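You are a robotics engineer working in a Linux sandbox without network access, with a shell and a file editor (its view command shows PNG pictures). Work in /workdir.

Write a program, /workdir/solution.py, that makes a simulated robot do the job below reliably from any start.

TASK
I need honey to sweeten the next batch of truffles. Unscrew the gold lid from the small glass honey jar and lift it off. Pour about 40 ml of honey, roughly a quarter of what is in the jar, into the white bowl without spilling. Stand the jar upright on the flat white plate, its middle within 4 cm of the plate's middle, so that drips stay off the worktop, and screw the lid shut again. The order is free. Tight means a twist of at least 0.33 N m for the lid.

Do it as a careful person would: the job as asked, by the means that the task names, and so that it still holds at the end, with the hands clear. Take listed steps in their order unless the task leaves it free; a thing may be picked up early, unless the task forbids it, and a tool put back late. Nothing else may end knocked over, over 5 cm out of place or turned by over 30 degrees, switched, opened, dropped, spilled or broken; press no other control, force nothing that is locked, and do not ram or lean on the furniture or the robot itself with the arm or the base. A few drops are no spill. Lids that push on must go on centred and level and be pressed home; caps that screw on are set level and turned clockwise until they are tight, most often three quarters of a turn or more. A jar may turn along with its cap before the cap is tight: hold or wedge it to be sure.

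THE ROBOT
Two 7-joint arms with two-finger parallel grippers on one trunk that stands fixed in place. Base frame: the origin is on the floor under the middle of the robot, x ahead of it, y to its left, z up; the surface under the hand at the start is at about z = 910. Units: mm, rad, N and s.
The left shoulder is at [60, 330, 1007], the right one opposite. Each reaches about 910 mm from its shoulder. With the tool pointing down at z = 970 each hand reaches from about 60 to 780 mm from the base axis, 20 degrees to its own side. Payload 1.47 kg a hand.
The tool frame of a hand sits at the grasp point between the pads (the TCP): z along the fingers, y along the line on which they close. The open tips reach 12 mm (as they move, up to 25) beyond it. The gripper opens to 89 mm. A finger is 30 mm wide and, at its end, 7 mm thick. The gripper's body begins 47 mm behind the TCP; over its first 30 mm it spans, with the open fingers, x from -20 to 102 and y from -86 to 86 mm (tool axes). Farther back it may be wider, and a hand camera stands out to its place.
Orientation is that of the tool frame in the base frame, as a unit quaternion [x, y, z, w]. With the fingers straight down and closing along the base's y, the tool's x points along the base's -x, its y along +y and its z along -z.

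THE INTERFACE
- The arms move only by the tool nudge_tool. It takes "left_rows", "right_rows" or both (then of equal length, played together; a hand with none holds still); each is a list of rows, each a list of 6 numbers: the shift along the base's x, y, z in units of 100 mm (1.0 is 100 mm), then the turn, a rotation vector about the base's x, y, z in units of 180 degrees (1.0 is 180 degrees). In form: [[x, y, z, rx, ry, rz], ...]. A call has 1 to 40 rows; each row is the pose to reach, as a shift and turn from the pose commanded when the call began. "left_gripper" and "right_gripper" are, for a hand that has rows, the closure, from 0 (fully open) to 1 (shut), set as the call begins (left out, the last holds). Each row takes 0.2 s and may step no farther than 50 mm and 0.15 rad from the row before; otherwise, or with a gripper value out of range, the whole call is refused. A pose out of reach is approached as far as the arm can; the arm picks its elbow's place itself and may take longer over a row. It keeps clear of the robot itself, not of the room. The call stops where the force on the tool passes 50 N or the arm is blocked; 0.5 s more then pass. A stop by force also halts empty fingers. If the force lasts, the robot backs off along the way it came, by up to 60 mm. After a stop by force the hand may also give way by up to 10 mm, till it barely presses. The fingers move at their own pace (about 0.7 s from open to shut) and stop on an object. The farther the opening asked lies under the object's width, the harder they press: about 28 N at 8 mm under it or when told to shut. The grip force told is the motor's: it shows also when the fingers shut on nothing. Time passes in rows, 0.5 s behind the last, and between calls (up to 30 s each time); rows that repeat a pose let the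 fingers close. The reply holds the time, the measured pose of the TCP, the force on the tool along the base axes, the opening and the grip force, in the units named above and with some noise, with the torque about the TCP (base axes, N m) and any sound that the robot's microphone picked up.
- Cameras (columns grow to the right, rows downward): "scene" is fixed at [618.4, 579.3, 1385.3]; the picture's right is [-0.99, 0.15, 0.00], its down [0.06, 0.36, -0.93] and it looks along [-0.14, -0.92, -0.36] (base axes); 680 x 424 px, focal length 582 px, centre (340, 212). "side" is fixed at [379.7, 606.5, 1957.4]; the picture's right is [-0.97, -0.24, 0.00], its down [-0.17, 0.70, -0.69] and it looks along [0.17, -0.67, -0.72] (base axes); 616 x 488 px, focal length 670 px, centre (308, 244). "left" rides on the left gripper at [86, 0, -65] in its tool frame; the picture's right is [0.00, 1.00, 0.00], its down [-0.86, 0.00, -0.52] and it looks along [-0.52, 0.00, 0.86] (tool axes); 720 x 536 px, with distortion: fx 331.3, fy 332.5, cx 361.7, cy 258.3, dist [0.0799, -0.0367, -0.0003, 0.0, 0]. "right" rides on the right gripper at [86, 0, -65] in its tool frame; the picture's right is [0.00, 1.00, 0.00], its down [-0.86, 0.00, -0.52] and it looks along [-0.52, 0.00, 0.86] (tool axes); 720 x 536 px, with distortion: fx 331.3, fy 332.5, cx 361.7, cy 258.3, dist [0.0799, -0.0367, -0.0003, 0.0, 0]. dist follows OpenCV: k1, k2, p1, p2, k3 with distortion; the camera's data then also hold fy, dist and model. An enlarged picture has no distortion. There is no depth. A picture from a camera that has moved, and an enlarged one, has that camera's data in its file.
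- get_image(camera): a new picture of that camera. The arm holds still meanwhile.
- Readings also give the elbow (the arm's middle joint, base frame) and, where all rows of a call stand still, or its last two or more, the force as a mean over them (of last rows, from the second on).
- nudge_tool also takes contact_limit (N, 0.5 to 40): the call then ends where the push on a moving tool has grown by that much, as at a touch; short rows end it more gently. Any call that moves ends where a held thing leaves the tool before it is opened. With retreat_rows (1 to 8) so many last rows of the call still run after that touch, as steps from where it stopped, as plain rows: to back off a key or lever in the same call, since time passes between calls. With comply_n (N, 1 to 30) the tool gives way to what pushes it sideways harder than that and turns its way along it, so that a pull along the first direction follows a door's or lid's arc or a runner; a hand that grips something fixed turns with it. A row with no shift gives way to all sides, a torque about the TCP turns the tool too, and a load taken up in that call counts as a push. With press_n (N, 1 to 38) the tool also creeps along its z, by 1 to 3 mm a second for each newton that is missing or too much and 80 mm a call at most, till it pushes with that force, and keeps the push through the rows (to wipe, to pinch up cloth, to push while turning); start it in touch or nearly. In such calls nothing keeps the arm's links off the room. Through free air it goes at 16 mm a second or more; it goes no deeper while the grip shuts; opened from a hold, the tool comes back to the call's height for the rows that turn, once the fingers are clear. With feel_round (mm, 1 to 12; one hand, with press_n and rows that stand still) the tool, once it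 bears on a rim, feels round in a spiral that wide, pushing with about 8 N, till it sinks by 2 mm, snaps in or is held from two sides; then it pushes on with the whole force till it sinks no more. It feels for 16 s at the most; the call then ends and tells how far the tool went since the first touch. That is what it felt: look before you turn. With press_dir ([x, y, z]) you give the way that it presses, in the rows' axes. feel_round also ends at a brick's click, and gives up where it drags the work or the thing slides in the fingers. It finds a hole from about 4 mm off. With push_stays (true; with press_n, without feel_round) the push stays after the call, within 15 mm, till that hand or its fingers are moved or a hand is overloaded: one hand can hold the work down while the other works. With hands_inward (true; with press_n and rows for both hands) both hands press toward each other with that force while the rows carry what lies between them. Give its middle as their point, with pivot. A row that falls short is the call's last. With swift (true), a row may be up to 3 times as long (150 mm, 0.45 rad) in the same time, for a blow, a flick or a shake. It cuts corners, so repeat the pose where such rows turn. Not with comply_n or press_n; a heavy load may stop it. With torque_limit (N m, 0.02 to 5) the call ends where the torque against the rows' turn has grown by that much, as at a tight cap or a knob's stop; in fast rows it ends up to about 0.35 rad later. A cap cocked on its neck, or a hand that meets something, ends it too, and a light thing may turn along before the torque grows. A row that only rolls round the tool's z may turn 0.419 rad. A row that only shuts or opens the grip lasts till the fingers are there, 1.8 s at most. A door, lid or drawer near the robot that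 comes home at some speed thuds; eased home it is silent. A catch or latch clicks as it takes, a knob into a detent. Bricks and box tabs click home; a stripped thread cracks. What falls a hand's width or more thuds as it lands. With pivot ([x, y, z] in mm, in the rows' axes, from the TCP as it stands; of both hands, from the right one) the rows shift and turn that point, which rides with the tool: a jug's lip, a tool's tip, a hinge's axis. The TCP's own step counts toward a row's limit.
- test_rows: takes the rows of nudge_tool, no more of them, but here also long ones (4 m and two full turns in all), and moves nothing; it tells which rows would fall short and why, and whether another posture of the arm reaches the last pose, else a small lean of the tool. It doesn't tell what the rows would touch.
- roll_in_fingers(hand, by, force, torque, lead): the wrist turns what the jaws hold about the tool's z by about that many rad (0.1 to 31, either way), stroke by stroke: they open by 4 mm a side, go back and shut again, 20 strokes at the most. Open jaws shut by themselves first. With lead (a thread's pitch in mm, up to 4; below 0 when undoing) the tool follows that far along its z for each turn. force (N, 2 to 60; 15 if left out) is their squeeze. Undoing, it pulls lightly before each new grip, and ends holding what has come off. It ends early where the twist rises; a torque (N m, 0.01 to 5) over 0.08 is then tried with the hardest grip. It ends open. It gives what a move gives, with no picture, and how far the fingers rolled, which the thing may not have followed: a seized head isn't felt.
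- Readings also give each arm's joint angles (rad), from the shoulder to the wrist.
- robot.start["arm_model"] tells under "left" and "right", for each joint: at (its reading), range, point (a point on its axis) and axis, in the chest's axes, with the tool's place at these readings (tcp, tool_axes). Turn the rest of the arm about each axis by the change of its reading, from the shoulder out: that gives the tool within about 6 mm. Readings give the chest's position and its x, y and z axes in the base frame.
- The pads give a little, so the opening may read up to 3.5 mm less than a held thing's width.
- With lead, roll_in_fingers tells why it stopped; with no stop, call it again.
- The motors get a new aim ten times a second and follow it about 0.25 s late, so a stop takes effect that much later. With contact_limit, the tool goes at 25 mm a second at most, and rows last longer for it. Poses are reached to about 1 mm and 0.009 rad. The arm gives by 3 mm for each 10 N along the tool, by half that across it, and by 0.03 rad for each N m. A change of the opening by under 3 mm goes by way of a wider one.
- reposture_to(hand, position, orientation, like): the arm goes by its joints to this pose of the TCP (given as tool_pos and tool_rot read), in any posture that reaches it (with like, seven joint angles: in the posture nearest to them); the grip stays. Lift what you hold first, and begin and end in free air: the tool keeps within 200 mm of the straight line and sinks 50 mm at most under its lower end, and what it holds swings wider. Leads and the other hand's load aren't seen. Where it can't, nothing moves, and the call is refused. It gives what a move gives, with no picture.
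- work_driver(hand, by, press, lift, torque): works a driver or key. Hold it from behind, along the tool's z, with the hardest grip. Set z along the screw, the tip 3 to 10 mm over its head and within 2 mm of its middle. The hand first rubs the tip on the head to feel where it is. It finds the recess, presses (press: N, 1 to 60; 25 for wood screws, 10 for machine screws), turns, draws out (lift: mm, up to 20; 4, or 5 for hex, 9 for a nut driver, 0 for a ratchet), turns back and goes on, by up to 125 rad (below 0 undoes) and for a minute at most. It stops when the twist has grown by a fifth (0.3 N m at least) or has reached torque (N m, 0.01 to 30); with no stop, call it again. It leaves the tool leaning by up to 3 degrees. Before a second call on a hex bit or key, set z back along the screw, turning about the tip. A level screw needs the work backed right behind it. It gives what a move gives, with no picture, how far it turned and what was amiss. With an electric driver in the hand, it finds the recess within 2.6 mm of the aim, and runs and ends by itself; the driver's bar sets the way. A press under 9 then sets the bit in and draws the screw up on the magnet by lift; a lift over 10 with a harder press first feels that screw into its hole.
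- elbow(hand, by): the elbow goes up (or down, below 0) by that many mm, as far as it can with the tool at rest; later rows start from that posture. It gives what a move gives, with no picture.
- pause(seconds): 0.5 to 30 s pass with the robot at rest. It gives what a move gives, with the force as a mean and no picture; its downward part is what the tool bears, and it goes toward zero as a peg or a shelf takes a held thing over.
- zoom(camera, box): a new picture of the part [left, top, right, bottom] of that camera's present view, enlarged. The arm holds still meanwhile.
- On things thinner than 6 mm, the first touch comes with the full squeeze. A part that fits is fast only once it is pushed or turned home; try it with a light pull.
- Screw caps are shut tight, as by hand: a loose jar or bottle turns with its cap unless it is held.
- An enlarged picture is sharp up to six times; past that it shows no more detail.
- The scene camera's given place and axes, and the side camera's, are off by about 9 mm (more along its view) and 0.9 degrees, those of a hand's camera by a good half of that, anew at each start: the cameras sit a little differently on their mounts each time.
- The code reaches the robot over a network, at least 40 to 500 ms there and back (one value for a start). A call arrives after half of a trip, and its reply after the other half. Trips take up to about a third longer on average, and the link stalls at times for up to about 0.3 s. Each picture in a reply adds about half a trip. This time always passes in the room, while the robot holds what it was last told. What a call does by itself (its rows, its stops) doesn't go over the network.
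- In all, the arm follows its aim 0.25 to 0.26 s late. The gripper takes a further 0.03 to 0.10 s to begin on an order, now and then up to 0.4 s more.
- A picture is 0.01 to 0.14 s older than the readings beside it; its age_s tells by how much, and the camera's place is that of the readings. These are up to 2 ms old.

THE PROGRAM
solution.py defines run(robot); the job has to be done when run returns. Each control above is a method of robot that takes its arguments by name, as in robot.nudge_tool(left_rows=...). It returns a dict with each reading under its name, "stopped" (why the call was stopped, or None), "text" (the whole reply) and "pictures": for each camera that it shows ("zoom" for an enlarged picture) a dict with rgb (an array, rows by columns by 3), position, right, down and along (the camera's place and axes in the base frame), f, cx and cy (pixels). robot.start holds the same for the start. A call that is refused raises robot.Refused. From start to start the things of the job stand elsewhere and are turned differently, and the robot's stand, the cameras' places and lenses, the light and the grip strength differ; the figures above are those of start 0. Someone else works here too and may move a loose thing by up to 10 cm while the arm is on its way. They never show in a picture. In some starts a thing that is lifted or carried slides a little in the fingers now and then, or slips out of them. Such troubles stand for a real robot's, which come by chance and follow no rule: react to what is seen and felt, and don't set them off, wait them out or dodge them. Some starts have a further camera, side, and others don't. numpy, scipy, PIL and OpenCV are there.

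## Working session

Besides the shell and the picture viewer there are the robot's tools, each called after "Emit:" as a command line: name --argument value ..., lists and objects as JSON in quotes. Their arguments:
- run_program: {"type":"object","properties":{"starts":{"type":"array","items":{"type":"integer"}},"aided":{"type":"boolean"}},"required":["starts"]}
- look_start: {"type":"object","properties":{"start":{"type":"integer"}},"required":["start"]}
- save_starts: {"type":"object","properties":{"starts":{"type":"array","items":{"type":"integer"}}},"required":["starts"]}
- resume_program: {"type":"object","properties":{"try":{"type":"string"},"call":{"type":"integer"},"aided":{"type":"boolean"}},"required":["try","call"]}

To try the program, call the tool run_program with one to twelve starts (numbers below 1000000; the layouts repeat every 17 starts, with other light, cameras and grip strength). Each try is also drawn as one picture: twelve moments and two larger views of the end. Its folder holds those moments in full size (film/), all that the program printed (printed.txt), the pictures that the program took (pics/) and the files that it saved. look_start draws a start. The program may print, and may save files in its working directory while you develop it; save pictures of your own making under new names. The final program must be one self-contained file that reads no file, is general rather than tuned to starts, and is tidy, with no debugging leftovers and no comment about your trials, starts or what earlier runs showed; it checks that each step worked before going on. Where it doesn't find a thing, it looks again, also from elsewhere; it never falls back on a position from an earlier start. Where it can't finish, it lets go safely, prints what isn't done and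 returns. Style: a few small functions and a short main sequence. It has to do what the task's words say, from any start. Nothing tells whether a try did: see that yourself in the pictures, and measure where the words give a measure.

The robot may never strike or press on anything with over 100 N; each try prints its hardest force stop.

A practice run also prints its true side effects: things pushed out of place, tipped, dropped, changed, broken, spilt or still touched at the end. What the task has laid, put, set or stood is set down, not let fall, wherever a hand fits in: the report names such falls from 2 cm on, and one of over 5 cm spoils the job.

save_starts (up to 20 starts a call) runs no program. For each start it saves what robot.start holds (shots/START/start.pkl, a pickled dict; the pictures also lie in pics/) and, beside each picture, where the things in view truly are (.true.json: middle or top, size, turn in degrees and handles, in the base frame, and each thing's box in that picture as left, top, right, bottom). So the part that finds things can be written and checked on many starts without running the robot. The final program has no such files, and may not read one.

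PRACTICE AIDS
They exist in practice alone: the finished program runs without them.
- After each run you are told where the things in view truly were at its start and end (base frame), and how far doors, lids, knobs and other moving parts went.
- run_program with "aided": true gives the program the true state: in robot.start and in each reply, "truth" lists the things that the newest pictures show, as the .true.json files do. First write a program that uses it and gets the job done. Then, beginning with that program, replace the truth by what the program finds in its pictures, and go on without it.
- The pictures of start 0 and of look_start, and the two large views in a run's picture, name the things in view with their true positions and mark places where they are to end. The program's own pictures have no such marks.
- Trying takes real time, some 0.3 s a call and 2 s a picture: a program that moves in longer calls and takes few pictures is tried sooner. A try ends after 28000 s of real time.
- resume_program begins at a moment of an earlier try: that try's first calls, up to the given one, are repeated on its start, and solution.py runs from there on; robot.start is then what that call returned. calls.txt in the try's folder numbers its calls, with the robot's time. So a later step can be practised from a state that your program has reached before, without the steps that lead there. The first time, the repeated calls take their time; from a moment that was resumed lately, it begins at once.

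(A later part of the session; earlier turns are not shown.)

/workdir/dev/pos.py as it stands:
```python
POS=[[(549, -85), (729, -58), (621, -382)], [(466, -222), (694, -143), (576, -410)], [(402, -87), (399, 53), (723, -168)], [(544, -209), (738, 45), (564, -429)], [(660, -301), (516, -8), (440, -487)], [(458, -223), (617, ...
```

View /workdir/dev/m.png

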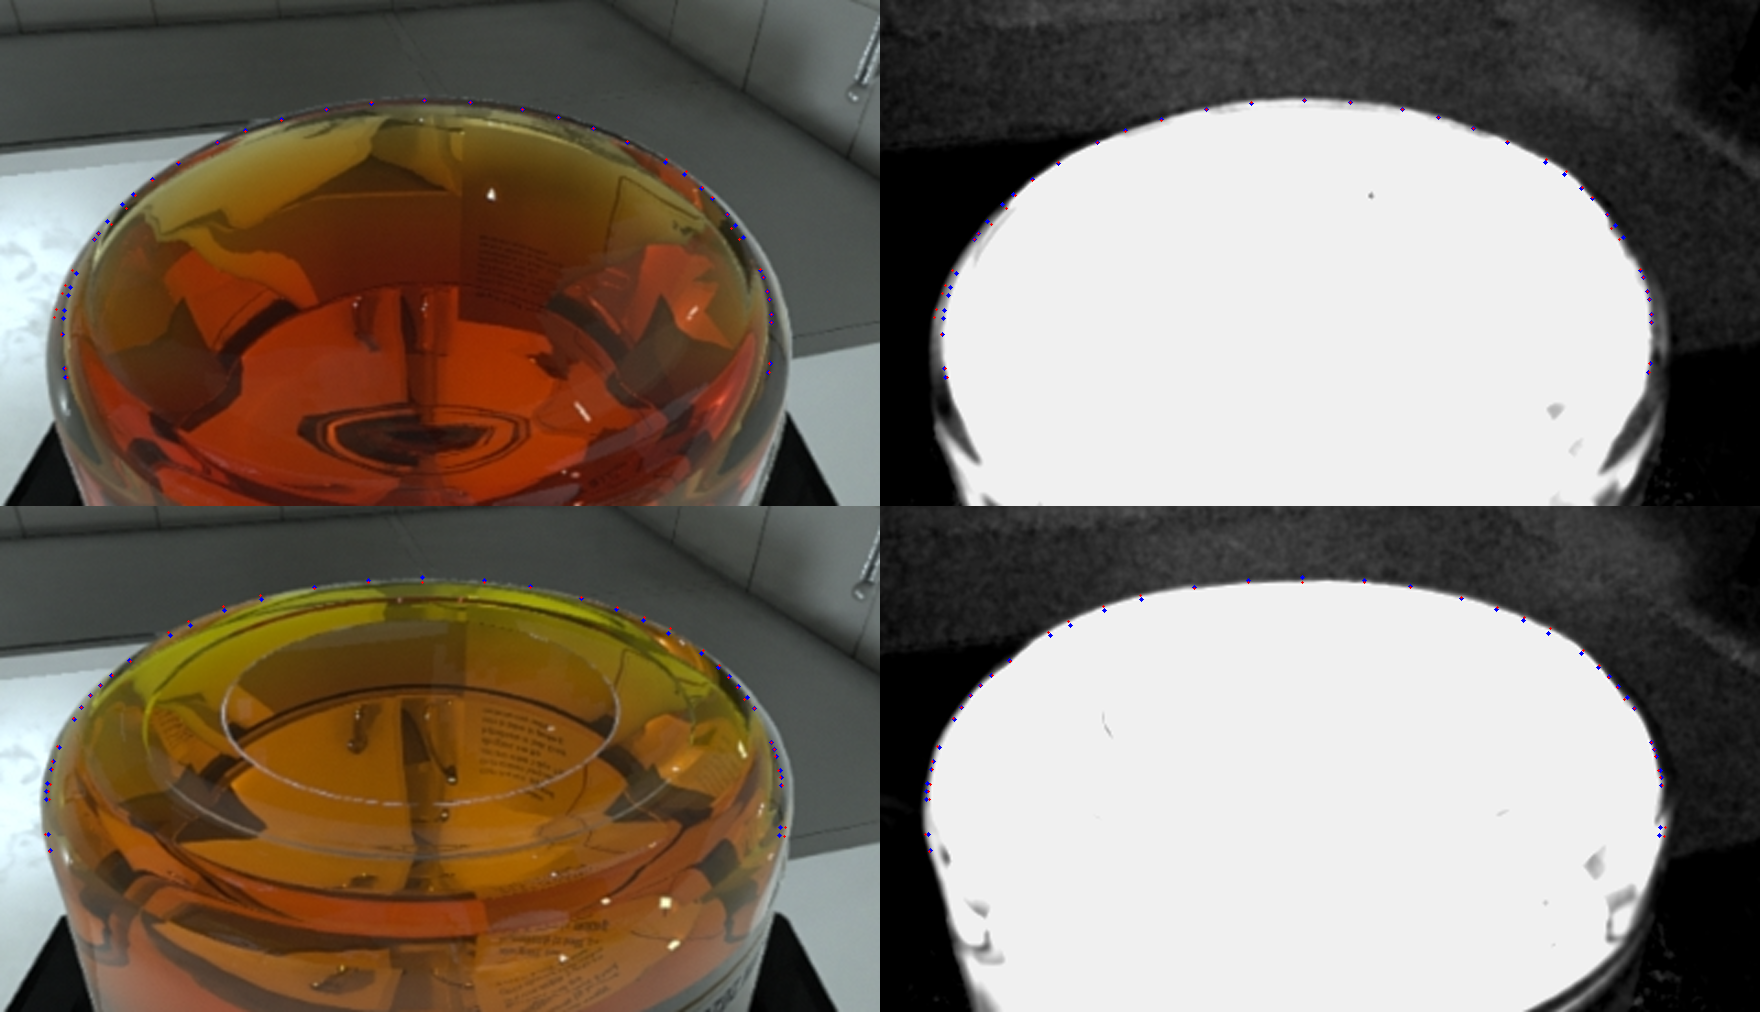

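```bash
cd /workdir; cat dev/main.py
```

```text
"""Pour honey from the jar into the bowl, screw the jar shut and stand it on the plate.

The right hand (the capper) lifts the jar by its lid and passes it to the left hand (the holder),
which holds it from the side while the lid is turned and tips it over the bowl. Things are found by
fitting their outlines to the hand cameras' pictures. Lengths are in mm, angles in degrees.
"""
import cv2
import numpy as np
from scipy.ndimage import binary_fill_holes, map_coordinates
from scipy.optimize import least_squares
from scipy.spatial.transform import Rotation

CAPPER, HOLDER = "right", "left"
SHOULDER = {"left": np.array([60.0, 330.0]), "right": np.array([60.0, -330.0])}
CAMERA = np.array([86.0, 0.0, -65.0])
CLEAR_RAY = np.array([-0.26, 0.0, 0.966])  # a line of sight that passes the fingers, in tool axes
UP = np.array([0.0, 0.0, 1.0])
TABLE = 910.0

ANGLES = np.linspace(0, 2 * np.pi, 72, endpoint=False)
NORMALS = np.c_[np.cos(ANGLES), np.sin(ANGLES)]
CIRCLE = np.array([[np.cos(a), np.sin(a), 0] for a in np.linspace(0, 2 * np.pi, 180, endpoint=False)])
SHIFTS = np.mgrid[-24:25:3, -24:25:3, -24:25:3].reshape(3, -1).T

# Round things: the height of the top, and circles (radius, depth under the top) that bound them.
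LID = dict(name="lid", colour="gold", top=99, profile=[(28.5, 0), (29.7, 2), (29.7, 14)])
BOWL = dict(name="bowl", colour="white", top=68, profile=[(75.6, 1), (71.5, 18), (61.5, 38), (48, 53)])
PLATE = dict(name="plate", colour="white", top=20, profile=[(100.7, 1)])
# The jar's foot as the holder sees it, measured from the top of the lid that has just come off.
JAR = dict(name="jar", colour="amber", arc=NORMALS[:, 1] < 0.2,
           profile=[(28, 108), (30.7, 107.5), (33, 106), (34.5, 103.7), (35, 101), (35, 82)])
PLATE_FLOOR = 6.0
LID_TRAVEL = 9.0

WORK_HEIGHT, HOLD_DEPTH = 1171.0, 57.0
HOLDER_WAIT = np.array([520.0, 150.0, 1135.0])
NEARBY = np.array([(0, 0), (70, 0), (0, 80), (0, -80)])
SEARCH = [(560, -250), (560, -20), (500, -470), (720, -150), (400, -100), (380, -400), (680, 80)]

AMOUNT, TOLERANCE = 40.0, 6.0
NEWTONS_PER_ML = 1.42 * 9.81e-3
DRY_TILT, POUR_TILT, ML_PER_DEGREE = 55.0, 75.2, 6.5
TIGHT = 0.6
ATTEMPTS = 5


class Failure(Exception):
    pass


# Poses

def turn(axis, degrees):
    return Rotation.from_rotvec(np.radians(degrees) * axis).as_matrix()


def frame(azimuth, lean):
    """Fingers pointing down and leaning by so much toward the azimuth, with the camera ahead."""
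    return Rotation.from_euler("ZYX", [azimuth, -lean, 180], degrees=True).as_matrix()


def side_frame(azimuth):
    """Fingers level, with the camera underneath."""
    return frame(azimuth, 90) @ turn(UP, 180)


WORK_AZIMUTH = 15
UPRIGHT, SIDE = frame(WORK_AZIMUTH, 0), side_frame(WORK_AZIMUTH - 90)


def bearing(hand, point):
    """Azimuth and level distance of a point from the hand's shoulder."""
    d = np.asarray(point)[:2] - SHOULDER[hand]
    return np.degrees(np.arctan2(d[1], d[0])), np.linalg.norm(d)


def lean_for(point, margin=0):
    """The lean that the capper needs to reach the point and a margin beyond it."""
    return float(np.clip((bearing(CAPPER, point)[1] + margin - 580) / 5, 0, 40))


def grip_point(top, rot):
    """Where the TCP goes to hold the lid with the fingertips just above the jar's shoulder."""
    return top + UP * (8 * np.hypot(*rot[:2, 2]) - 7) - 10 * rot[:, 2]


def carry_pose(spot, height, lean):
    rot = frame(bearing(CAPPER, spot)[0], lean)
    return grip_point(np.r_[spot[:2], height], rot), rot


def view_pose(spot, rot=None):
    if rot is None:
        azimuth, distance = bearing(CAPPER, spot)
        rot = frame(azimuth, np.interp(distance, [300, 700], [0, 40]))
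    return np.r_[spot[:2], TABLE + 15] - rot @ (340 * CLEAR_RAY + CAMERA), rot


def pour_pose(bowl, tilt):
    """The holder's pose with the tilted jar's lip over the middle of the bowl."""
    azimuth, distance = bearing(HOLDER, bowl)
    rot = side_frame(azimuth - np.interp(distance, [350, 600, 880], [55, 40, 27])) @ turn(UP, -tilt)
    pos = bowl - rot @ [-54, 25, 0]
    pos[2] = np.interp(tilt, [0, 30, 60], [1120, 1105, 1080])
    return pos, rot


# Seeing

def colour_maps(rgb):
    """How gold, amber and white each pixel is, with the camera's colour cast taken out."""
    img = cv2.GaussianBlur(rgb.astype(np.float32), (0, 0), 0.7) + 1
    grey = img.mean(2)
    usable = (grey > np.median(grey)) & (img.max(2) < 250)
    img /= np.median(img[usable] / grey[usable][:, None], axis=0)
    yellow = (img[..., :2].min(2) - img[..., 2]) / (img.max(2) + 15)
    bridged = cv2.morphologyEx(yellow, cv2.MORPH_CLOSE, cv2.getStructuringElement(cv2.MORPH_ELLIPSE, (15, 15)))
    gold = np.where(rgb.max(2) > 245, bridged, yellow)
    gold = np.where(binary_fill_holes(gold > 0.25), np.maximum(gold, 0.3), gold).clip(0, 0.4)
    amber = ((img[..., 0] - img[..., 2]) / (img.max(2) + 15)).clip(0, 0.3)
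    white = img.min(2) / 255
    return dict(gold=gold, amber=amber, white=white,
                is_gold=np.clip(gold * 10 - 2, 0, 1), is_white=np.clip(white * 5 - 1.8, 0, 1))


def make_view(picture, shift=0.0):
    view = {key: np.asarray(value) for key, value in picture.items()}
    return {**view, **colour_maps(view["rgb"]), "position": view["position"] + shift}


def project(view, points):
    d = points - view["position"]
    depth = np.maximum(d @ view["along"], 1.0)
    x, y = d @ view["right"] / depth, d @ view["down"] / depth
    r2 = np.minimum(x * x + y * y, 2.2)
    k = 1 + view["dist"][0] * r2 + view["dist"][1] * r2 ** 2
    return np.stack([view["cx"] + view["f"] * x * k, view["cy"] + view["fy"] * y * k], -1)


def sample(image, pixels, outside=np.nan):
    return map_coordinates(image, [pixels[..., 1], pixels[..., 0]], order=1, cval=outside)


def silhouette(view, thing, top, rot=np.eye(3)):
    """The points of the thing that lie farthest out in the picture, one for each of NORMALS."""
    points = top + np.vstack([CIRCLE * radius - UP * depth for radius, depth in thing["profile"]]) @ rot.T
    return points[np.argmax(project(view, points) @ NORMALS.T, axis=0)]


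def edges(image, pixels, reach):
    """The steepest fall of the image near each outline pixel, and whether it is a clear one."""
    steps = np.arange(-reach - 1, reach + 1.1, 0.25)
    values = sample(image, pixels[:, None] + steps[:, None] * NORMALS[:, None])
    drop = np.nan_to_num(values[:, :-8] - values[:, 8:])
    return pixels + steps[4:-4][drop.argmax(1), None] * NORMALS, drop.max(1) > 0.07


def fit(view, thing, top, slack=(50, 50, 3), hinge=np.zeros(3)):
    """Fit the outline to the picture. Gives the top, the tilt about the hinge and the share that matches."""
    def outline(p):
        return project(view, silhouette(view, thing, top + p[:3], turn(hinge, p[3])))

    arc = thing.get("arc", np.ones(len(NORMALS), bool))
    params = np.zeros(4)
    for reach in (12, 6, 4):
        found, clear = edges(view[thing["colour"]], outline(params), reach)
        clear &= arc
        if clear.sum() < 15:
            return top, 0.0, 0.0
        result = least_squares(lambda p: np.r_[((outline(p) - found) * NORMALS).sum(1)[clear], p / (*slack, 20)],
                               params, loss="cauchy", max_nfev=20)
        params = result.x
    return top + params[:3], params[3], np.sum(np.abs(result.fun[:-4]) < 1.2) / arc.sum()


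def candidates(view, thing, cell=3.0):
    """The best places on the worktop for a disc of the thing's colour and size, with their scores."""
    xs, ys = np.arange(200, 950, cell), np.arange(-800, 350, cell)
    grid = np.stack(np.broadcast_arrays(xs[:, None], ys, TABLE + thing["top"]), -1)
    mask = sample(view["is_" + thing["colour"]], project(view, grid), 0.3)
    radius = thing["profile"][0][0] / cell
    size = int(radius) + 8
    gap = np.hypot(*np.mgrid[-size:size + 1, -size:size + 1]) - radius
    inner, outer = (gap > -7) & (gap < -1), (gap > 2) & (gap < 7)
    score = cv2.filter2D(mask, -1, inner / inner.sum() - outer / outer.sum())
    for _ in range(3):
        i, j = np.unravel_index(score.argmax(), score.shape)
        yield grid[i, j], score[i, j]
        cv2.circle(score, (int(j), int(i)), int(radius), 0, -1)


def locate(view, thing, need=0.5):
    """The top of a thing that stands on the worktop, or None."""
    best = None
    for guess, score in candidates(view, thing):
        top, _, match = fit(view, thing, guess)
        quality = score * match * np.exp(-((top[2] - guess[2]) / 30) ** 2)
        if quality > need:
            best, need = top, quality
    return best


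def check_place(view, thing, expected):
    top, _, match = fit(view, thing, expected)
    if match < 0.4 or np.linalg.norm(top - expected) > 12:
        raise Failure(f"the {thing['name']} is not where it was")


def track(view, thing, expected, hinge=np.zeros(3)):
    """The top and the tilt of a thing in or near the fingers, which may have slid from the expected place."""
    image, arc = view[thing["colour"]], thing.get("arc", True)
    pixels = project(view, silhouette(view, thing, expected) + SHIFTS[:, None])
    contrast = sample(image, pixels - 5 * NORMALS, 0) - sample(image, pixels + 5 * NORMALS, 0)
    top, tilt, match = fit(view, thing, expected + SHIFTS[(contrast * arc).sum(1).argmax()], (30, 30, 30), hinge)
    if match < 0.35:
        raise Failure(f"the {thing['name']} is not seen at the hand")
    return top, tilt


def first_sight(robot, thing):
    for hand in (CAPPER, HOLDER):
        top = locate(make_view(robot.start["pictures"][hand]), thing)
        if top is not None:
            return top
    return None


class Rig:
    """The robot, its newest readings and what is known of the job so far."""

    def __init__(self, robot):
        self.robot, self.state = robot, robot.start
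        self.seen = {thing["name"]: first_sight(robot, thing) for thing in (LID, BOWL, PLATE)}
        self.camera_shift = {CAPPER: np.zeros(3), HOLDER: np.zeros(3)}
        self.tilt_offset = 0.0
        self.work = None  # where the lid is while both hands work on the jar
        self.come_off = None  # the capper's orientation when the lid came off; None while the jar is shut
        self.full, self.pour_tilt = None, POUR_TILT

    def do(self, control, **args):
        self.state = getattr(self.robot, control)(**args)
        return self.state

    def pose(self, hand):
        return (np.array(self.state[hand + "_tool_pos"]),
                Rotation.from_quat(self.state[hand + "_tool_rot"]).as_matrix())

    def steer(self, hand, pos, rot=None, step=35, swing=0.14, **options):
        """One straight move, turning the way that the wrist can. Gives the reason if it was stopped."""
        here, now = self.pose(hand)
        shift = pos - here
        twist = np.zeros(3) if rot is None else Rotation.from_matrix(rot @ now.T).as_rotvec()
        if np.linalg.norm(twist) > 2.5 and abs(self.state[hand + "_joint angles"][6] + twist @ now[:, 2]) > 3:
            twist *= 1 - 2 * np.pi / np.linalg.norm(twist)
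        count = int(max(np.linalg.norm(shift) / step, np.linalg.norm(twist) / swing)) + 1
        rows = np.outer(np.arange(1, min(count, 40) + 1) / count, np.r_[shift / 100, twist / np.pi])
        return self.do("nudge_tool", **{hand + "_rows": rows.tolist()}, **options)["stopped"]

    def move(self, hand, pos, rot, within=4.0, **options):
        """A move through free air that has to arrive."""
        for _ in range(4):
            stopped = self.steer(hand, pos, rot, **options)
            if stopped:
                raise Failure(f"the {hand} hand was stopped: {stopped}")
            here, now = self.pose(hand)
            miss = np.linalg.norm(here - pos) + 4 * (np.linalg.norm(now - rot) > 0.04)
            if miss < within:
                return
        if miss > 4:
            raise Failure(f"the {hand} hand does not reach {np.round(pos)}")

    def shift(self, hand, by, **options):
        return self.steer(hand, self.pose(hand)[0] + by, **options)

    def grip(self, hand, closure):
        self.do("nudge_tool", **{hand + "_rows": [[0.0] * 6], hand + "_gripper": closure})

    def release(self, hand):
        self.grip(hand, 0)
        self.shift(hand, -75 * self.pose(hand)[1][:, 2])

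    def holds(self, hand):
        return self.state[hand + "_grasp_force"] > 8 and 48 < self.state[hand + "_width"] < 75

    def lean(self):
        return np.degrees(np.arccos(min(1.0, -self.pose(CAPPER)[1][2, 2])))

    def look(self, hand=CAPPER):
        picture = self.robot.get_image(camera=hand)["pictures"][hand]
        return make_view(picture, self.pose(hand)[1] @ self.camera_shift[hand])


# Finding things

def find(rig, thing, pose_for=view_pose, need=0.5):
    """Look for a thing where it was last seen, around there and then all over the worktop."""
    hint = rig.seen[thing["name"]]
    for spot in ([] if hint is None else list(hint[:2] + NEARBY)) + SEARCH:
        rig.steer(CAPPER, *pose_for(spot))
        top = locate(rig.look(), thing, need)
        if top is not None:
            rig.seen[thing["name"]] = top
            return top
    raise Failure(f"the {thing['name']} was not found")


def calibrate_camera(rig, top, rot):
    """Learn how the capper's camera sits on its mount from three views of the lid. Gives the lid's top."""
    rows, seen = [], []
    for roll in (0, -65, 65):
        rig.move(CAPPER, grip_point(top, rot) - 70 * rot[:, 2], rot @ turn(UP, roll), swing=0.3 if roll else 0.14)
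        spot = locate(rig.look(), LID)
        if spot is not None and np.linalg.norm(spot - top) < 30:
            rows.append(np.c_[np.eye(3)[:, :2], -rig.pose(CAPPER)[1]])
            seen.append(spot - UP * (TABLE + LID["top"]))
    if len(rows) > 1:
        rows, seen = np.vstack(rows), np.hstack(seen)
        answer = np.linalg.lstsq(rows, seen, rcond=None)[0]
        if np.abs(rows @ answer - seen).max() < 4:
            rig.camera_shift[CAPPER] = answer[2:]
            return np.r_[answer[:2], TABLE + LID["top"]]
    raise Failure("the views of the lid do not agree")


def lid_top(rig, expected=None):
    """The top of the lid, in the capper's fingers unless it is expected elsewhere."""
    return track(rig.look(), LID, rig.pose(CAPPER)[0] if expected is None else expected)[0]


def jar_mouth(rig):
    """Where the lid comes off the jar in the holder, and the jar's tilt between the fingers."""
    pos, rot = rig.pose(HOLDER)
    mouth, tilt = track(rig.look(HOLDER), JAR, pos + UP * (HOLD_DEPTH + LID_TRAVEL), rot[:, 1])
    return mouth, tilt - rig.tilt_offset


def clear_spot(rig, things):
    """A spot that both hands reach, where the jar passes and ends over bare worktop."""
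    start = rig.pose(CAPPER)[0][:2]
    spots = np.mgrid[420:561:20, -300:-59:20].reshape(2, -1).T
    spots = spots[np.linalg.norm(spots - SHOULDER[CAPPER], axis=1) < 490]
    ways = start + np.linspace(0, 1, 12)[:, None, None] * (spots - start)
    room = np.full(ways.shape[:2], 90.0)
    for thing in things:
        if rig.seen[thing["name"]] is not None:
            gaps = np.linalg.norm(ways - rig.seen[thing["name"]][:2], axis=2) - thing["profile"][0][0]
            room = np.minimum(room, gaps)
    score = room.min(0) + room.mean(0) + room[-1] - 0.05 * np.linalg.norm(spots - start, axis=1)
    return np.r_[spots[score.argmax()], WORK_HEIGHT]


# Opening the jar

def get_ready(rig):
    """Bring both arms into postures from which all later poses follow."""
    for hand, pos, rot, joints in (
            (HOLDER, HOLDER_WAIT + 40 * UP, SIDE, [0.3, -0.1, -0.4, 2.3, 1.6, 1.4, 0.9]),
            (CAPPER, np.array([430.0, -260.0, 1170.0]), frame(10, 25), [0.1, -0.5, 0.1, 2.1, 0.0, 1.2, 0.0])):
        try:
            rig.do("reposture_to", hand=hand, position=pos.tolist(), like=joints,
                   orientation=Rotation.from_matrix(rot).as_quat().tolist())
        except rig.robot.Refused:
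            rig.steer(hand, pos)
            raise


def pick_jar(rig, lean=0):
    """Lift the shut jar by its lid, with the capper leaning by at least so much."""
    rig.move(HOLDER, HOLDER_WAIT + 40 * UP, SIDE, left_gripper=0)
    rig.grip(CAPPER, 0)
    top = find(rig, LID)
    rot = frame(bearing(CAPPER, top)[0], max(lean, lean_for(top)))
    if not rig.camera_shift[CAPPER].any():
        top = calibrate_camera(rig, top, rot)
    rig.move(CAPPER, grip_point(top, rot) - 50 * rot[:, 2], rot)
    top = lid_top(rig, top)
    try:
        rig.move(CAPPER, grip_point(top, rot), rot, step=6, contact_limit=10)
        check_place(rig.look(), LID, top)
        rig.grip(CAPPER, 1)
        if not rig.holds(CAPPER) or rig.shift(CAPPER, 95 * UP, step=20):
            raise Failure("the jar did not come up with the hand")
    except Failure:
        rig.release(CAPPER)
        raise


def hand_over(rig):
    rig.work = clear_spot(rig, (BOWL, PLATE))
    rot = frame(WORK_AZIMUTH, rig.lean())
    rig.move(CAPPER, grip_point(rig.work, rot), rot)
    hold = lid_top(rig) - UP * HOLD_DEPTH
    rig.move(HOLDER, hold - 80 * SIDE[:, 2], SIDE, within=2, left_gripper=0)
    rig.move(HOLDER, hold, SIDE, step=6, contact_limit=8)
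    rig.grip(HOLDER, 1)
    if not rig.holds(HOLDER):
        raise Failure("the holding hand missed the jar")


def straddle_lid(rig, rot):
    """Open the capper and centre it round the lid on the held jar."""
    rig.grip(CAPPER, 0.12)
    top = lid_top(rig, rig.pose(HOLDER)[0] + UP * HOLD_DEPTH)
    rig.move(CAPPER, grip_point(top, rot), rot, within=1.5)


def unscrew(rig):
    straddle_lid(rig, UPRIGHT)
    reply = rig.do("roll_in_fingers", hand=CAPPER, by=-12, force=28, torque=2, lead=-3)
    if "come off" not in (reply["stopped"] or "") or not rig.holds(CAPPER):
        raise Failure("the lid did not come off")


def open_jar(rig):
    if not rig.holds(HOLDER):
        if not rig.holds(CAPPER):
            pick_jar(rig)
        hand_over(rig)
    unscrew(rig)
    # The lid is right over the upright jar now, which calibrates the holder's camera.
    mouth, tilt = jar_mouth(rig)
    rig.camera_shift[HOLDER] += (lid_top(rig) - mouth) @ rig.pose(HOLDER)[1]
    rig.tilt_offset += tilt
    if rig.shift(CAPPER, 55 * UP, step=5, contact_limit=10):
        raise Failure("the lid could not be lifted off")
    rig.come_off = rig.pose(CAPPER)[1]


# Pouring

def watch_bowl(rig):
    """Set the capper where it sees the bowl from beside the holder's way. Gives the bowl's top."""
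    for _ in range(3):
        hint = find(rig, BOWL) if rig.seen["bowl"] is None else rig.seen["bowl"]
        rig.steer(CAPPER, *view_pose(hint, frame(72, 42)))
        bowl = rig.seen["bowl"] = locate(rig.look(), BOWL)
        if bowl is not None and np.linalg.norm(bowl - hint) < 30:
            return bowl
    raise Failure("the bowl cannot be kept in view")


def weigh(rig):
    """What the holder bears, in ml of honey."""
    return -rig.do("pause", seconds=30)[HOLDER + "_mean force"][2] / NEWTONS_PER_ML


def tip_jar(rig, bowl):
    """Tip the jar step by step while the bowl stays under it, then back until nothing flows."""
    try:
        for tilt in rig.pour_tilt - np.array([10.5, 8.5, 6.5, 4.5, 2.5, 1.2, 0]):
            check_place(rig.look(), BOWL, bowl)
            rig.steer(HOLDER, *pour_pose(bowl, tilt), swing=0.05)
            rig.do("pause", seconds=2.5)
    finally:
        rig.move(HOLDER, *pour_pose(bowl, DRY_TILT), swing=0.1)


def pour(rig):
    if rig.come_off is None or not rig.holds(HOLDER):
        raise Failure("the open jar is not in hand")
    rig.move(HOLDER, HOLDER_WAIT, SIDE)
    bowl = watch_bowl(rig)
    rig.move(HOLDER, *pour_pose(bowl, 0), step=25, swing=0.1)
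    try:
        for tilt in (30, DRY_TILT):
            rig.move(HOLDER, *pour_pose(bowl, tilt), step=25, swing=0.1)
        rig.full = rig.full or weigh(rig)
        tip_jar(rig, bowl)
        missing = AMOUNT - (rig.full - weigh(rig))
    finally:
        for tilt in (30, 0):
            rig.steer(HOLDER, *pour_pose(bowl, tilt), swing=0.1)
        rig.steer(HOLDER, HOLDER_WAIT, SIDE)
    if missing > TOLERANCE:
        # Tipping as far again gives about the tolerance; the rest takes more tilt.
        if rig.full > 2 * AMOUNT:
            rig.pour_tilt += min(missing - TOLERANCE, 10) / ML_PER_DEGREE
        raise Failure(f"about {missing:.0f} ml are missing")


# Closing the jar

def present_jar(rig, rot):
    """Hold the jar upright under the capper, however it has slid in the holder. Gives its mouth."""
    rig.move(CAPPER, grip_point(rig.work, rot) + 65 * UP, rot)
    side = SIDE
    for _ in range(3):
        rig.move(HOLDER, rig.work - UP * HOLD_DEPTH, side, step=25)
        mouth, tilt = jar_mouth(rig)
        if abs(tilt) < 2:
            break
        side = turn(side[:, 1], -np.clip(tilt, -8, 8)) @ side
    return mouth


def seat_lid(rig):
    """Set the lid on the neck until it is seen to have sunk, gripping it anew if it has slid deep."""
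    rot = rig.come_off
    mouth = present_jar(rig, rot)
    for height, within in ((20, 4), (9, 0.8)):
        rig.move(CAPPER, rig.pose(CAPPER)[0] + mouth + height * UP - lid_top(rig), rot, within, step=15)
    rig.shift(CAPPER, -25 * UP, step=2, contact_limit=3)
    for _ in range(4):
        top = lid_top(rig)
        if top[2] > rig.pose(CAPPER)[0][2] + 3:
            straddle_lid(rig, rot)
            rig.grip(CAPPER, 1)
        elif top[2] < jar_mouth(rig)[0][2] - 2:
            return
        rig.do("nudge_tool", right_rows=[[0.0] * 6] * 3, press_n=4, feel_round=5)
    raise Failure("the lid did not sink onto the neck")


def grips_fast(rig):
    """Shut the capper and tell by a light pull whether what it grips is fast to the holder."""
    rig.grip(CAPPER, 1)
    pos = rig.pose(CAPPER)[0]
    fast = rig.holds(CAPPER) and rig.shift(CAPPER, 8 * UP, step=1, contact_limit=4)
    rig.steer(CAPPER, pos)
    return bool(fast) and rig.holds(CAPPER)


def tighten(rig):
    """Turn the lid until a fresh grip cannot turn it further. Tells whether it is then shut."""
    turned = 0.0
    for _ in range(4):
        reply = rig.do("roll_in_fingers", hand=CAPPER, by=12, force=28, torque=TIGHT, lead=3)
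        turned += reply["fingers rolled"]
        if "twist" in (reply["stopped"] or "") and reply["fingers rolled"] < 1:
            return turned > 3 and grips_fast(rig)
        straddle_lid(rig, UPRIGHT)
    return False


def close_jar(rig):
    if rig.come_off is None:
        return
    if not rig.holds(HOLDER):
        raise Failure("the open jar is not in hand")
    if not rig.holds(CAPPER):
        unscrew(rig)
    seat_lid(rig)
    if not tighten(rig):
        rig.grip(CAPPER, 0.12)
        raise Failure("the lid did not get tight")
    rig.come_off = None


# Setting down

def leave_to_capper(rig):
    rig.release(HOLDER)
    rig.move(HOLDER, HOLDER_WAIT + 40 * UP, SIDE)


def set_down(rig, depth):
    if not rig.shift(CAPPER, -depth * UP, step=max(3, depth / 35), contact_limit=4) or not rig.holds(CAPPER):
        raise Failure("no support was felt under the load")
    rig.release(CAPPER)


def place_jar(rig):
    if rig.come_off is not None:
        raise Failure("the jar is not shut")
    lean = 30 if rig.seen["plate"] is None else lean_for(rig.seen["plate"], 100)
    if rig.holds(HOLDER):
        straddle_lid(rig, frame(WORK_AZIMUTH, lean))
        rig.grip(CAPPER, 1)
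        if not rig.holds(CAPPER):
            raise Failure("the lid was missed")
        rig.seen["lid"] = rig.work
        leave_to_capper(rig)
    elif not rig.holds(CAPPER):
        pick_jar(rig, lean)
    lean, standing = rig.lean(), TABLE + PLATE_FLOOR + LID["top"]
    rig.steer(CAPPER, np.r_[rig.pose(CAPPER)[0][:2], WORK_HEIGHT])
    plate = rig.seen["lid"] = find(rig, PLATE, lambda spot: carry_pose(spot, WORK_HEIGHT, lean), need=0.25)
    for height in (95, 25):
        rig.move(CAPPER, *carry_pose(plate, standing + height, lean), step=20)
    check_place(rig.look(), PLATE, plate)
    set_down(rig, 45)
    off = np.linalg.norm((find(rig, LID) - find(rig, PLATE, need=0.25))[:2])
    if off > 30:
        raise Failure(f"the jar stands {off:.0f} mm from the plate's middle")


def let_go(rig):
    """Set a lid and a jar that are still in the hands down on clear spots of the worktop."""
    for _ in range(2):
        if rig.holds(HOLDER) and not rig.holds(CAPPER):
            rig.grip(CAPPER, 0.12)
            rig.move(CAPPER, grip_point(present_jar(rig, UPRIGHT) - LID_TRAVEL * UP, UPRIGHT), UPRIGHT,
                     step=6, contact_limit=8)
        if rig.holds(HOLDER) and grips_fast(rig):
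            leave_to_capper(rig)
        if rig.holds(CAPPER):
            rig.steer(CAPPER, np.r_[rig.pose(CAPPER)[0][:2], WORK_HEIGHT + 55])
            rig.move(HOLDER, HOLDER_WAIT + 40 * UP, SIDE)
            rig.seen["lid"] = clear_spot(rig, (BOWL, PLATE, LID))
            rig.move(CAPPER, *carry_pose(rig.seen["lid"], WORK_HEIGHT, rig.lean()))
            set_down(rig, WORK_HEIGHT - TABLE)


def attempt(rig, task, step):
    """Try a step several times; each takes up the job as it finds it."""
    for _ in range(ATTEMPTS):
        try:
            return step(rig)
        except (Failure, rig.robot.Refused) as error:
            reason = error
    print(f"Not done: {task} ({reason})")


def run(robot):
    rig = Rig(robot)
    attempt(rig, "get the arms ready", get_ready)
    attempt(rig, "open the jar", open_jar)
    attempt(rig, "pour the honey", pour)
    attempt(rig, "screw the lid shut", close_jar)
    attempt(rig, "stand the jar on the plate", place_jar)
    attempt(rig, "let go", let_go)
```

```bash
cd /workdir; cat dev/dbg.py; cat dev/r1.py; cat dev/tl.py; ls runs; ls dev
```

```text
import pickle as _pk
np.set_printoptions(precision=1, suppress=True, linewidth=220)
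_f = open('log.txt', 'w', buffering=1)
def log(*a): print('   #', *a, file=_f)
_n = [0]
class _Proxy:
    def __init__(s, robot): s._r = robot; s.start = robot.start; s.Refused = robot.Refused
    def __getattr__(s, control):
        def call(**args):
            o = getattr(s._r, control)(**args); _n[0] += 1
            a = {k: (len(v) if 'rows' in k else v) for k, v in args.items() if k not in ('position', 'orientation', 'like')}
            t = f"[{_n[0]}] t{o.get('t')} {control} {a}"
            if control in ('get_image', 'zoom'):
                p = list(o['pictures'].values())[0]
                cv2.imwrite(f'v{_n[0]:03d}.png', p['rgb'][..., ::-1])
                _pk.dump(({k: v for k, v in p.items() if k != 'rgb'}, {k: v for k, v in s._last.items() if k not in ('pictures', 'arm_model')}), open(f'v{_n[0]:03d}.pkl', 'wb'))
                print(t, *[f"{x['name']} {x['centre']} tilt {x.get('tilt')} yaw {x.get('yaw')};" for x in o.get('truth', []) if x['name'] in ('lid', 'honey jar', 'cereal bowl') and 'centre' in x], file=_f); return o
            if 'left_tool_pos' not in o:
                print(t, o['text'], file=_f); return o
            s._last = o
            for h in ('left', 'right'):
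                t += f"\n      {h[0].upper()} p{o[h+'_tool_pos']} F{o.get(h+'_mean force', o[h+'_ft_force'])} T{o[h+'_ft_torque']} w{o[h+'_width']} g{o[h+'_grasp_force']} q{np.round(o[h+'_joint angles'],1)}"
            extra = [l for l in o['text'].split('\n') if l and not l.startswith(('t:', 'left_', 'right_', 'chest', 'head')) and 'joints allow' not in l]
            print(t, *extra, sep='\n      ', file=_f)
            return o
        return call
_init = Rig.__init__
def _init2(self, robot):
    p = _Proxy(robot); p._last = robot.start; _init(self, p)
Rig.__init__ = _init2

def _wrap(name, show):
    f = globals()[name]
    def g(*a, **k):
        try: r = f(*a, **k)
        except Failure as e:
            log(name, 'FAILURE', e); raise
        log(name, show(a, r)); return r
    globals()[name] = g
_nm = lambda a: a[1]['name']
_wrap('locate', lambda a, r: f"{_nm(a)} {r}")
_wrap('fit', lambda a, r: f"{_nm(a)} {r[0]} tilt {r[1]:.1f} match {r[2]:.2f}")
for _k in ('calibrate_camera', 'clear_spot', 'weigh', 'jar_mouth', 'grips_fast', 'tighten', 'present_jar', 'seat_lid', 'unscrew', 'pick_jar', 'hand_over'):
    _wrap(_k, lambda a, r: r)
def _step(name):
    f = globals()[name]
    def g(rig):
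        try: f(rig)
        except (Failure, rig.robot.Refused) as e:
            log('STEP', name, 'FAILED', e); print(f'[{_n[0]}] retry {name}: {e}'); raise
        log('STEP', name, 'done')
    globals()[name] = g
for _k in ('get_ready', 'open_jar', 'pour', 'close_jar', 'place_jar', 'let_go'): _step(_k)

def run(robot):
    rig = Rig.__new__(Rig); rig.robot = _Proxy(robot); rig.robot._last = robot.start; rig.state = robot.start; rig.camera_shift = np.zeros(3)
    rig.grip(CAPPER, 0)
    for spot in [(560, -250), (630, -120), (560, -20)]:
        rig.steer(CAPPER, *view_pose(spot)); rig.look()
    for az in (0, 80, -80):
        rig.steer(CAPPER, np.array([640., -120, 1060]), frame(az, 0 if az else 10), turn=.14); rig.look()
import sys,pickle,glob,json,os; sys.path.insert(0,'/workdir/dev')
import numpy as np, cv2
import main
from main import *
from pos import POS
np.set_printoptions(precision=1,suppress=True,linewidth=220)
def load(f,shift=None):
    f=f[:-4] if f[-4]=='.' else f
    p,st=pickle.load(open(f+'.pkl','rb')); p['rgb']=cv2.imread(f+'.png')[...,::-1]
    R=Rotation.from_quat(st['right_tool_rot']).as_matrix()
    return make_view(p,0.0 if shift is None else R@shift),st
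def tile(v,curves,top,half=100,key='gold',size=380):
    u=project(v,top).round().astype(int); out=[]
    for im in (v['rgb'][...,::-1], np.repeat(np.clip(v[key]*(500 if key=='gold' else 255),0,255).astype(np.uint8)[...,None],3,2)):
        im=np.pad(im,((300,300),(300,300),(0,0)))
        c=cv2.resize(im[u[1]-half+300:u[1]+half+300,u[0]-half+300:u[0]+half+300],(size,size),interpolation=cv2.INTER_CUBIC).copy()
        for cur in curves:
            for p in cur: cv2.circle(c,tuple(((p-u+half+.5)*size/(2*half)).round().astype(int)),1,(255,0,0),-1)
        out.append(c)
    return np.vstack(out)
002_start0
003_start0
004_start0
005_start0
006_start0
007_start0
008_start0
009_start0
010_start0
011_start0
012_start0
013_start1
013_start11
013_start12
013_start15
013_start2
013_start3
013_start4
013_start5
013_start6
013_start7
013_start8
013_start9
014_start15
015_start15
015_start2
015_start7
015_start9
016_start12
016_start15
016_start2
016_start7
017_start20
017_start21
017_start22
017_start23
018_start24
018_start25
018_start26
018_start27
019_start27
020_start28
020_start29
020_start30
020_start31
020_start32
020_start33
020_start34
020_start35
020_start36
020_start37
020_start38
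020_start39
021_start27
021_start31
021_start34
021_start36
022_start27
022_start31
022_start34
022_start36
crop.py
dbg.py
e1.py
e2.py
e3.py
e4.py
e5.py
e6.py
e7.py
fz.py
fz2.py
h1.py
h2.py
h3.py
h4.py
h5.py
ik2.py
ik3.py
ik4.py
ik5.py
inhand.py
kin.py
lib.py
m.png
m1.png
m2.png
main.py
main_v1.py
main_v2.py
main_v3.py
mont.py
ov.py
pos.py
r1.py
r2.py
see.py
t2.py
t3.py
t4.py
t5.py
t_see.py
tl.py
undef.py
x1.py
x2.py
x3.py
```

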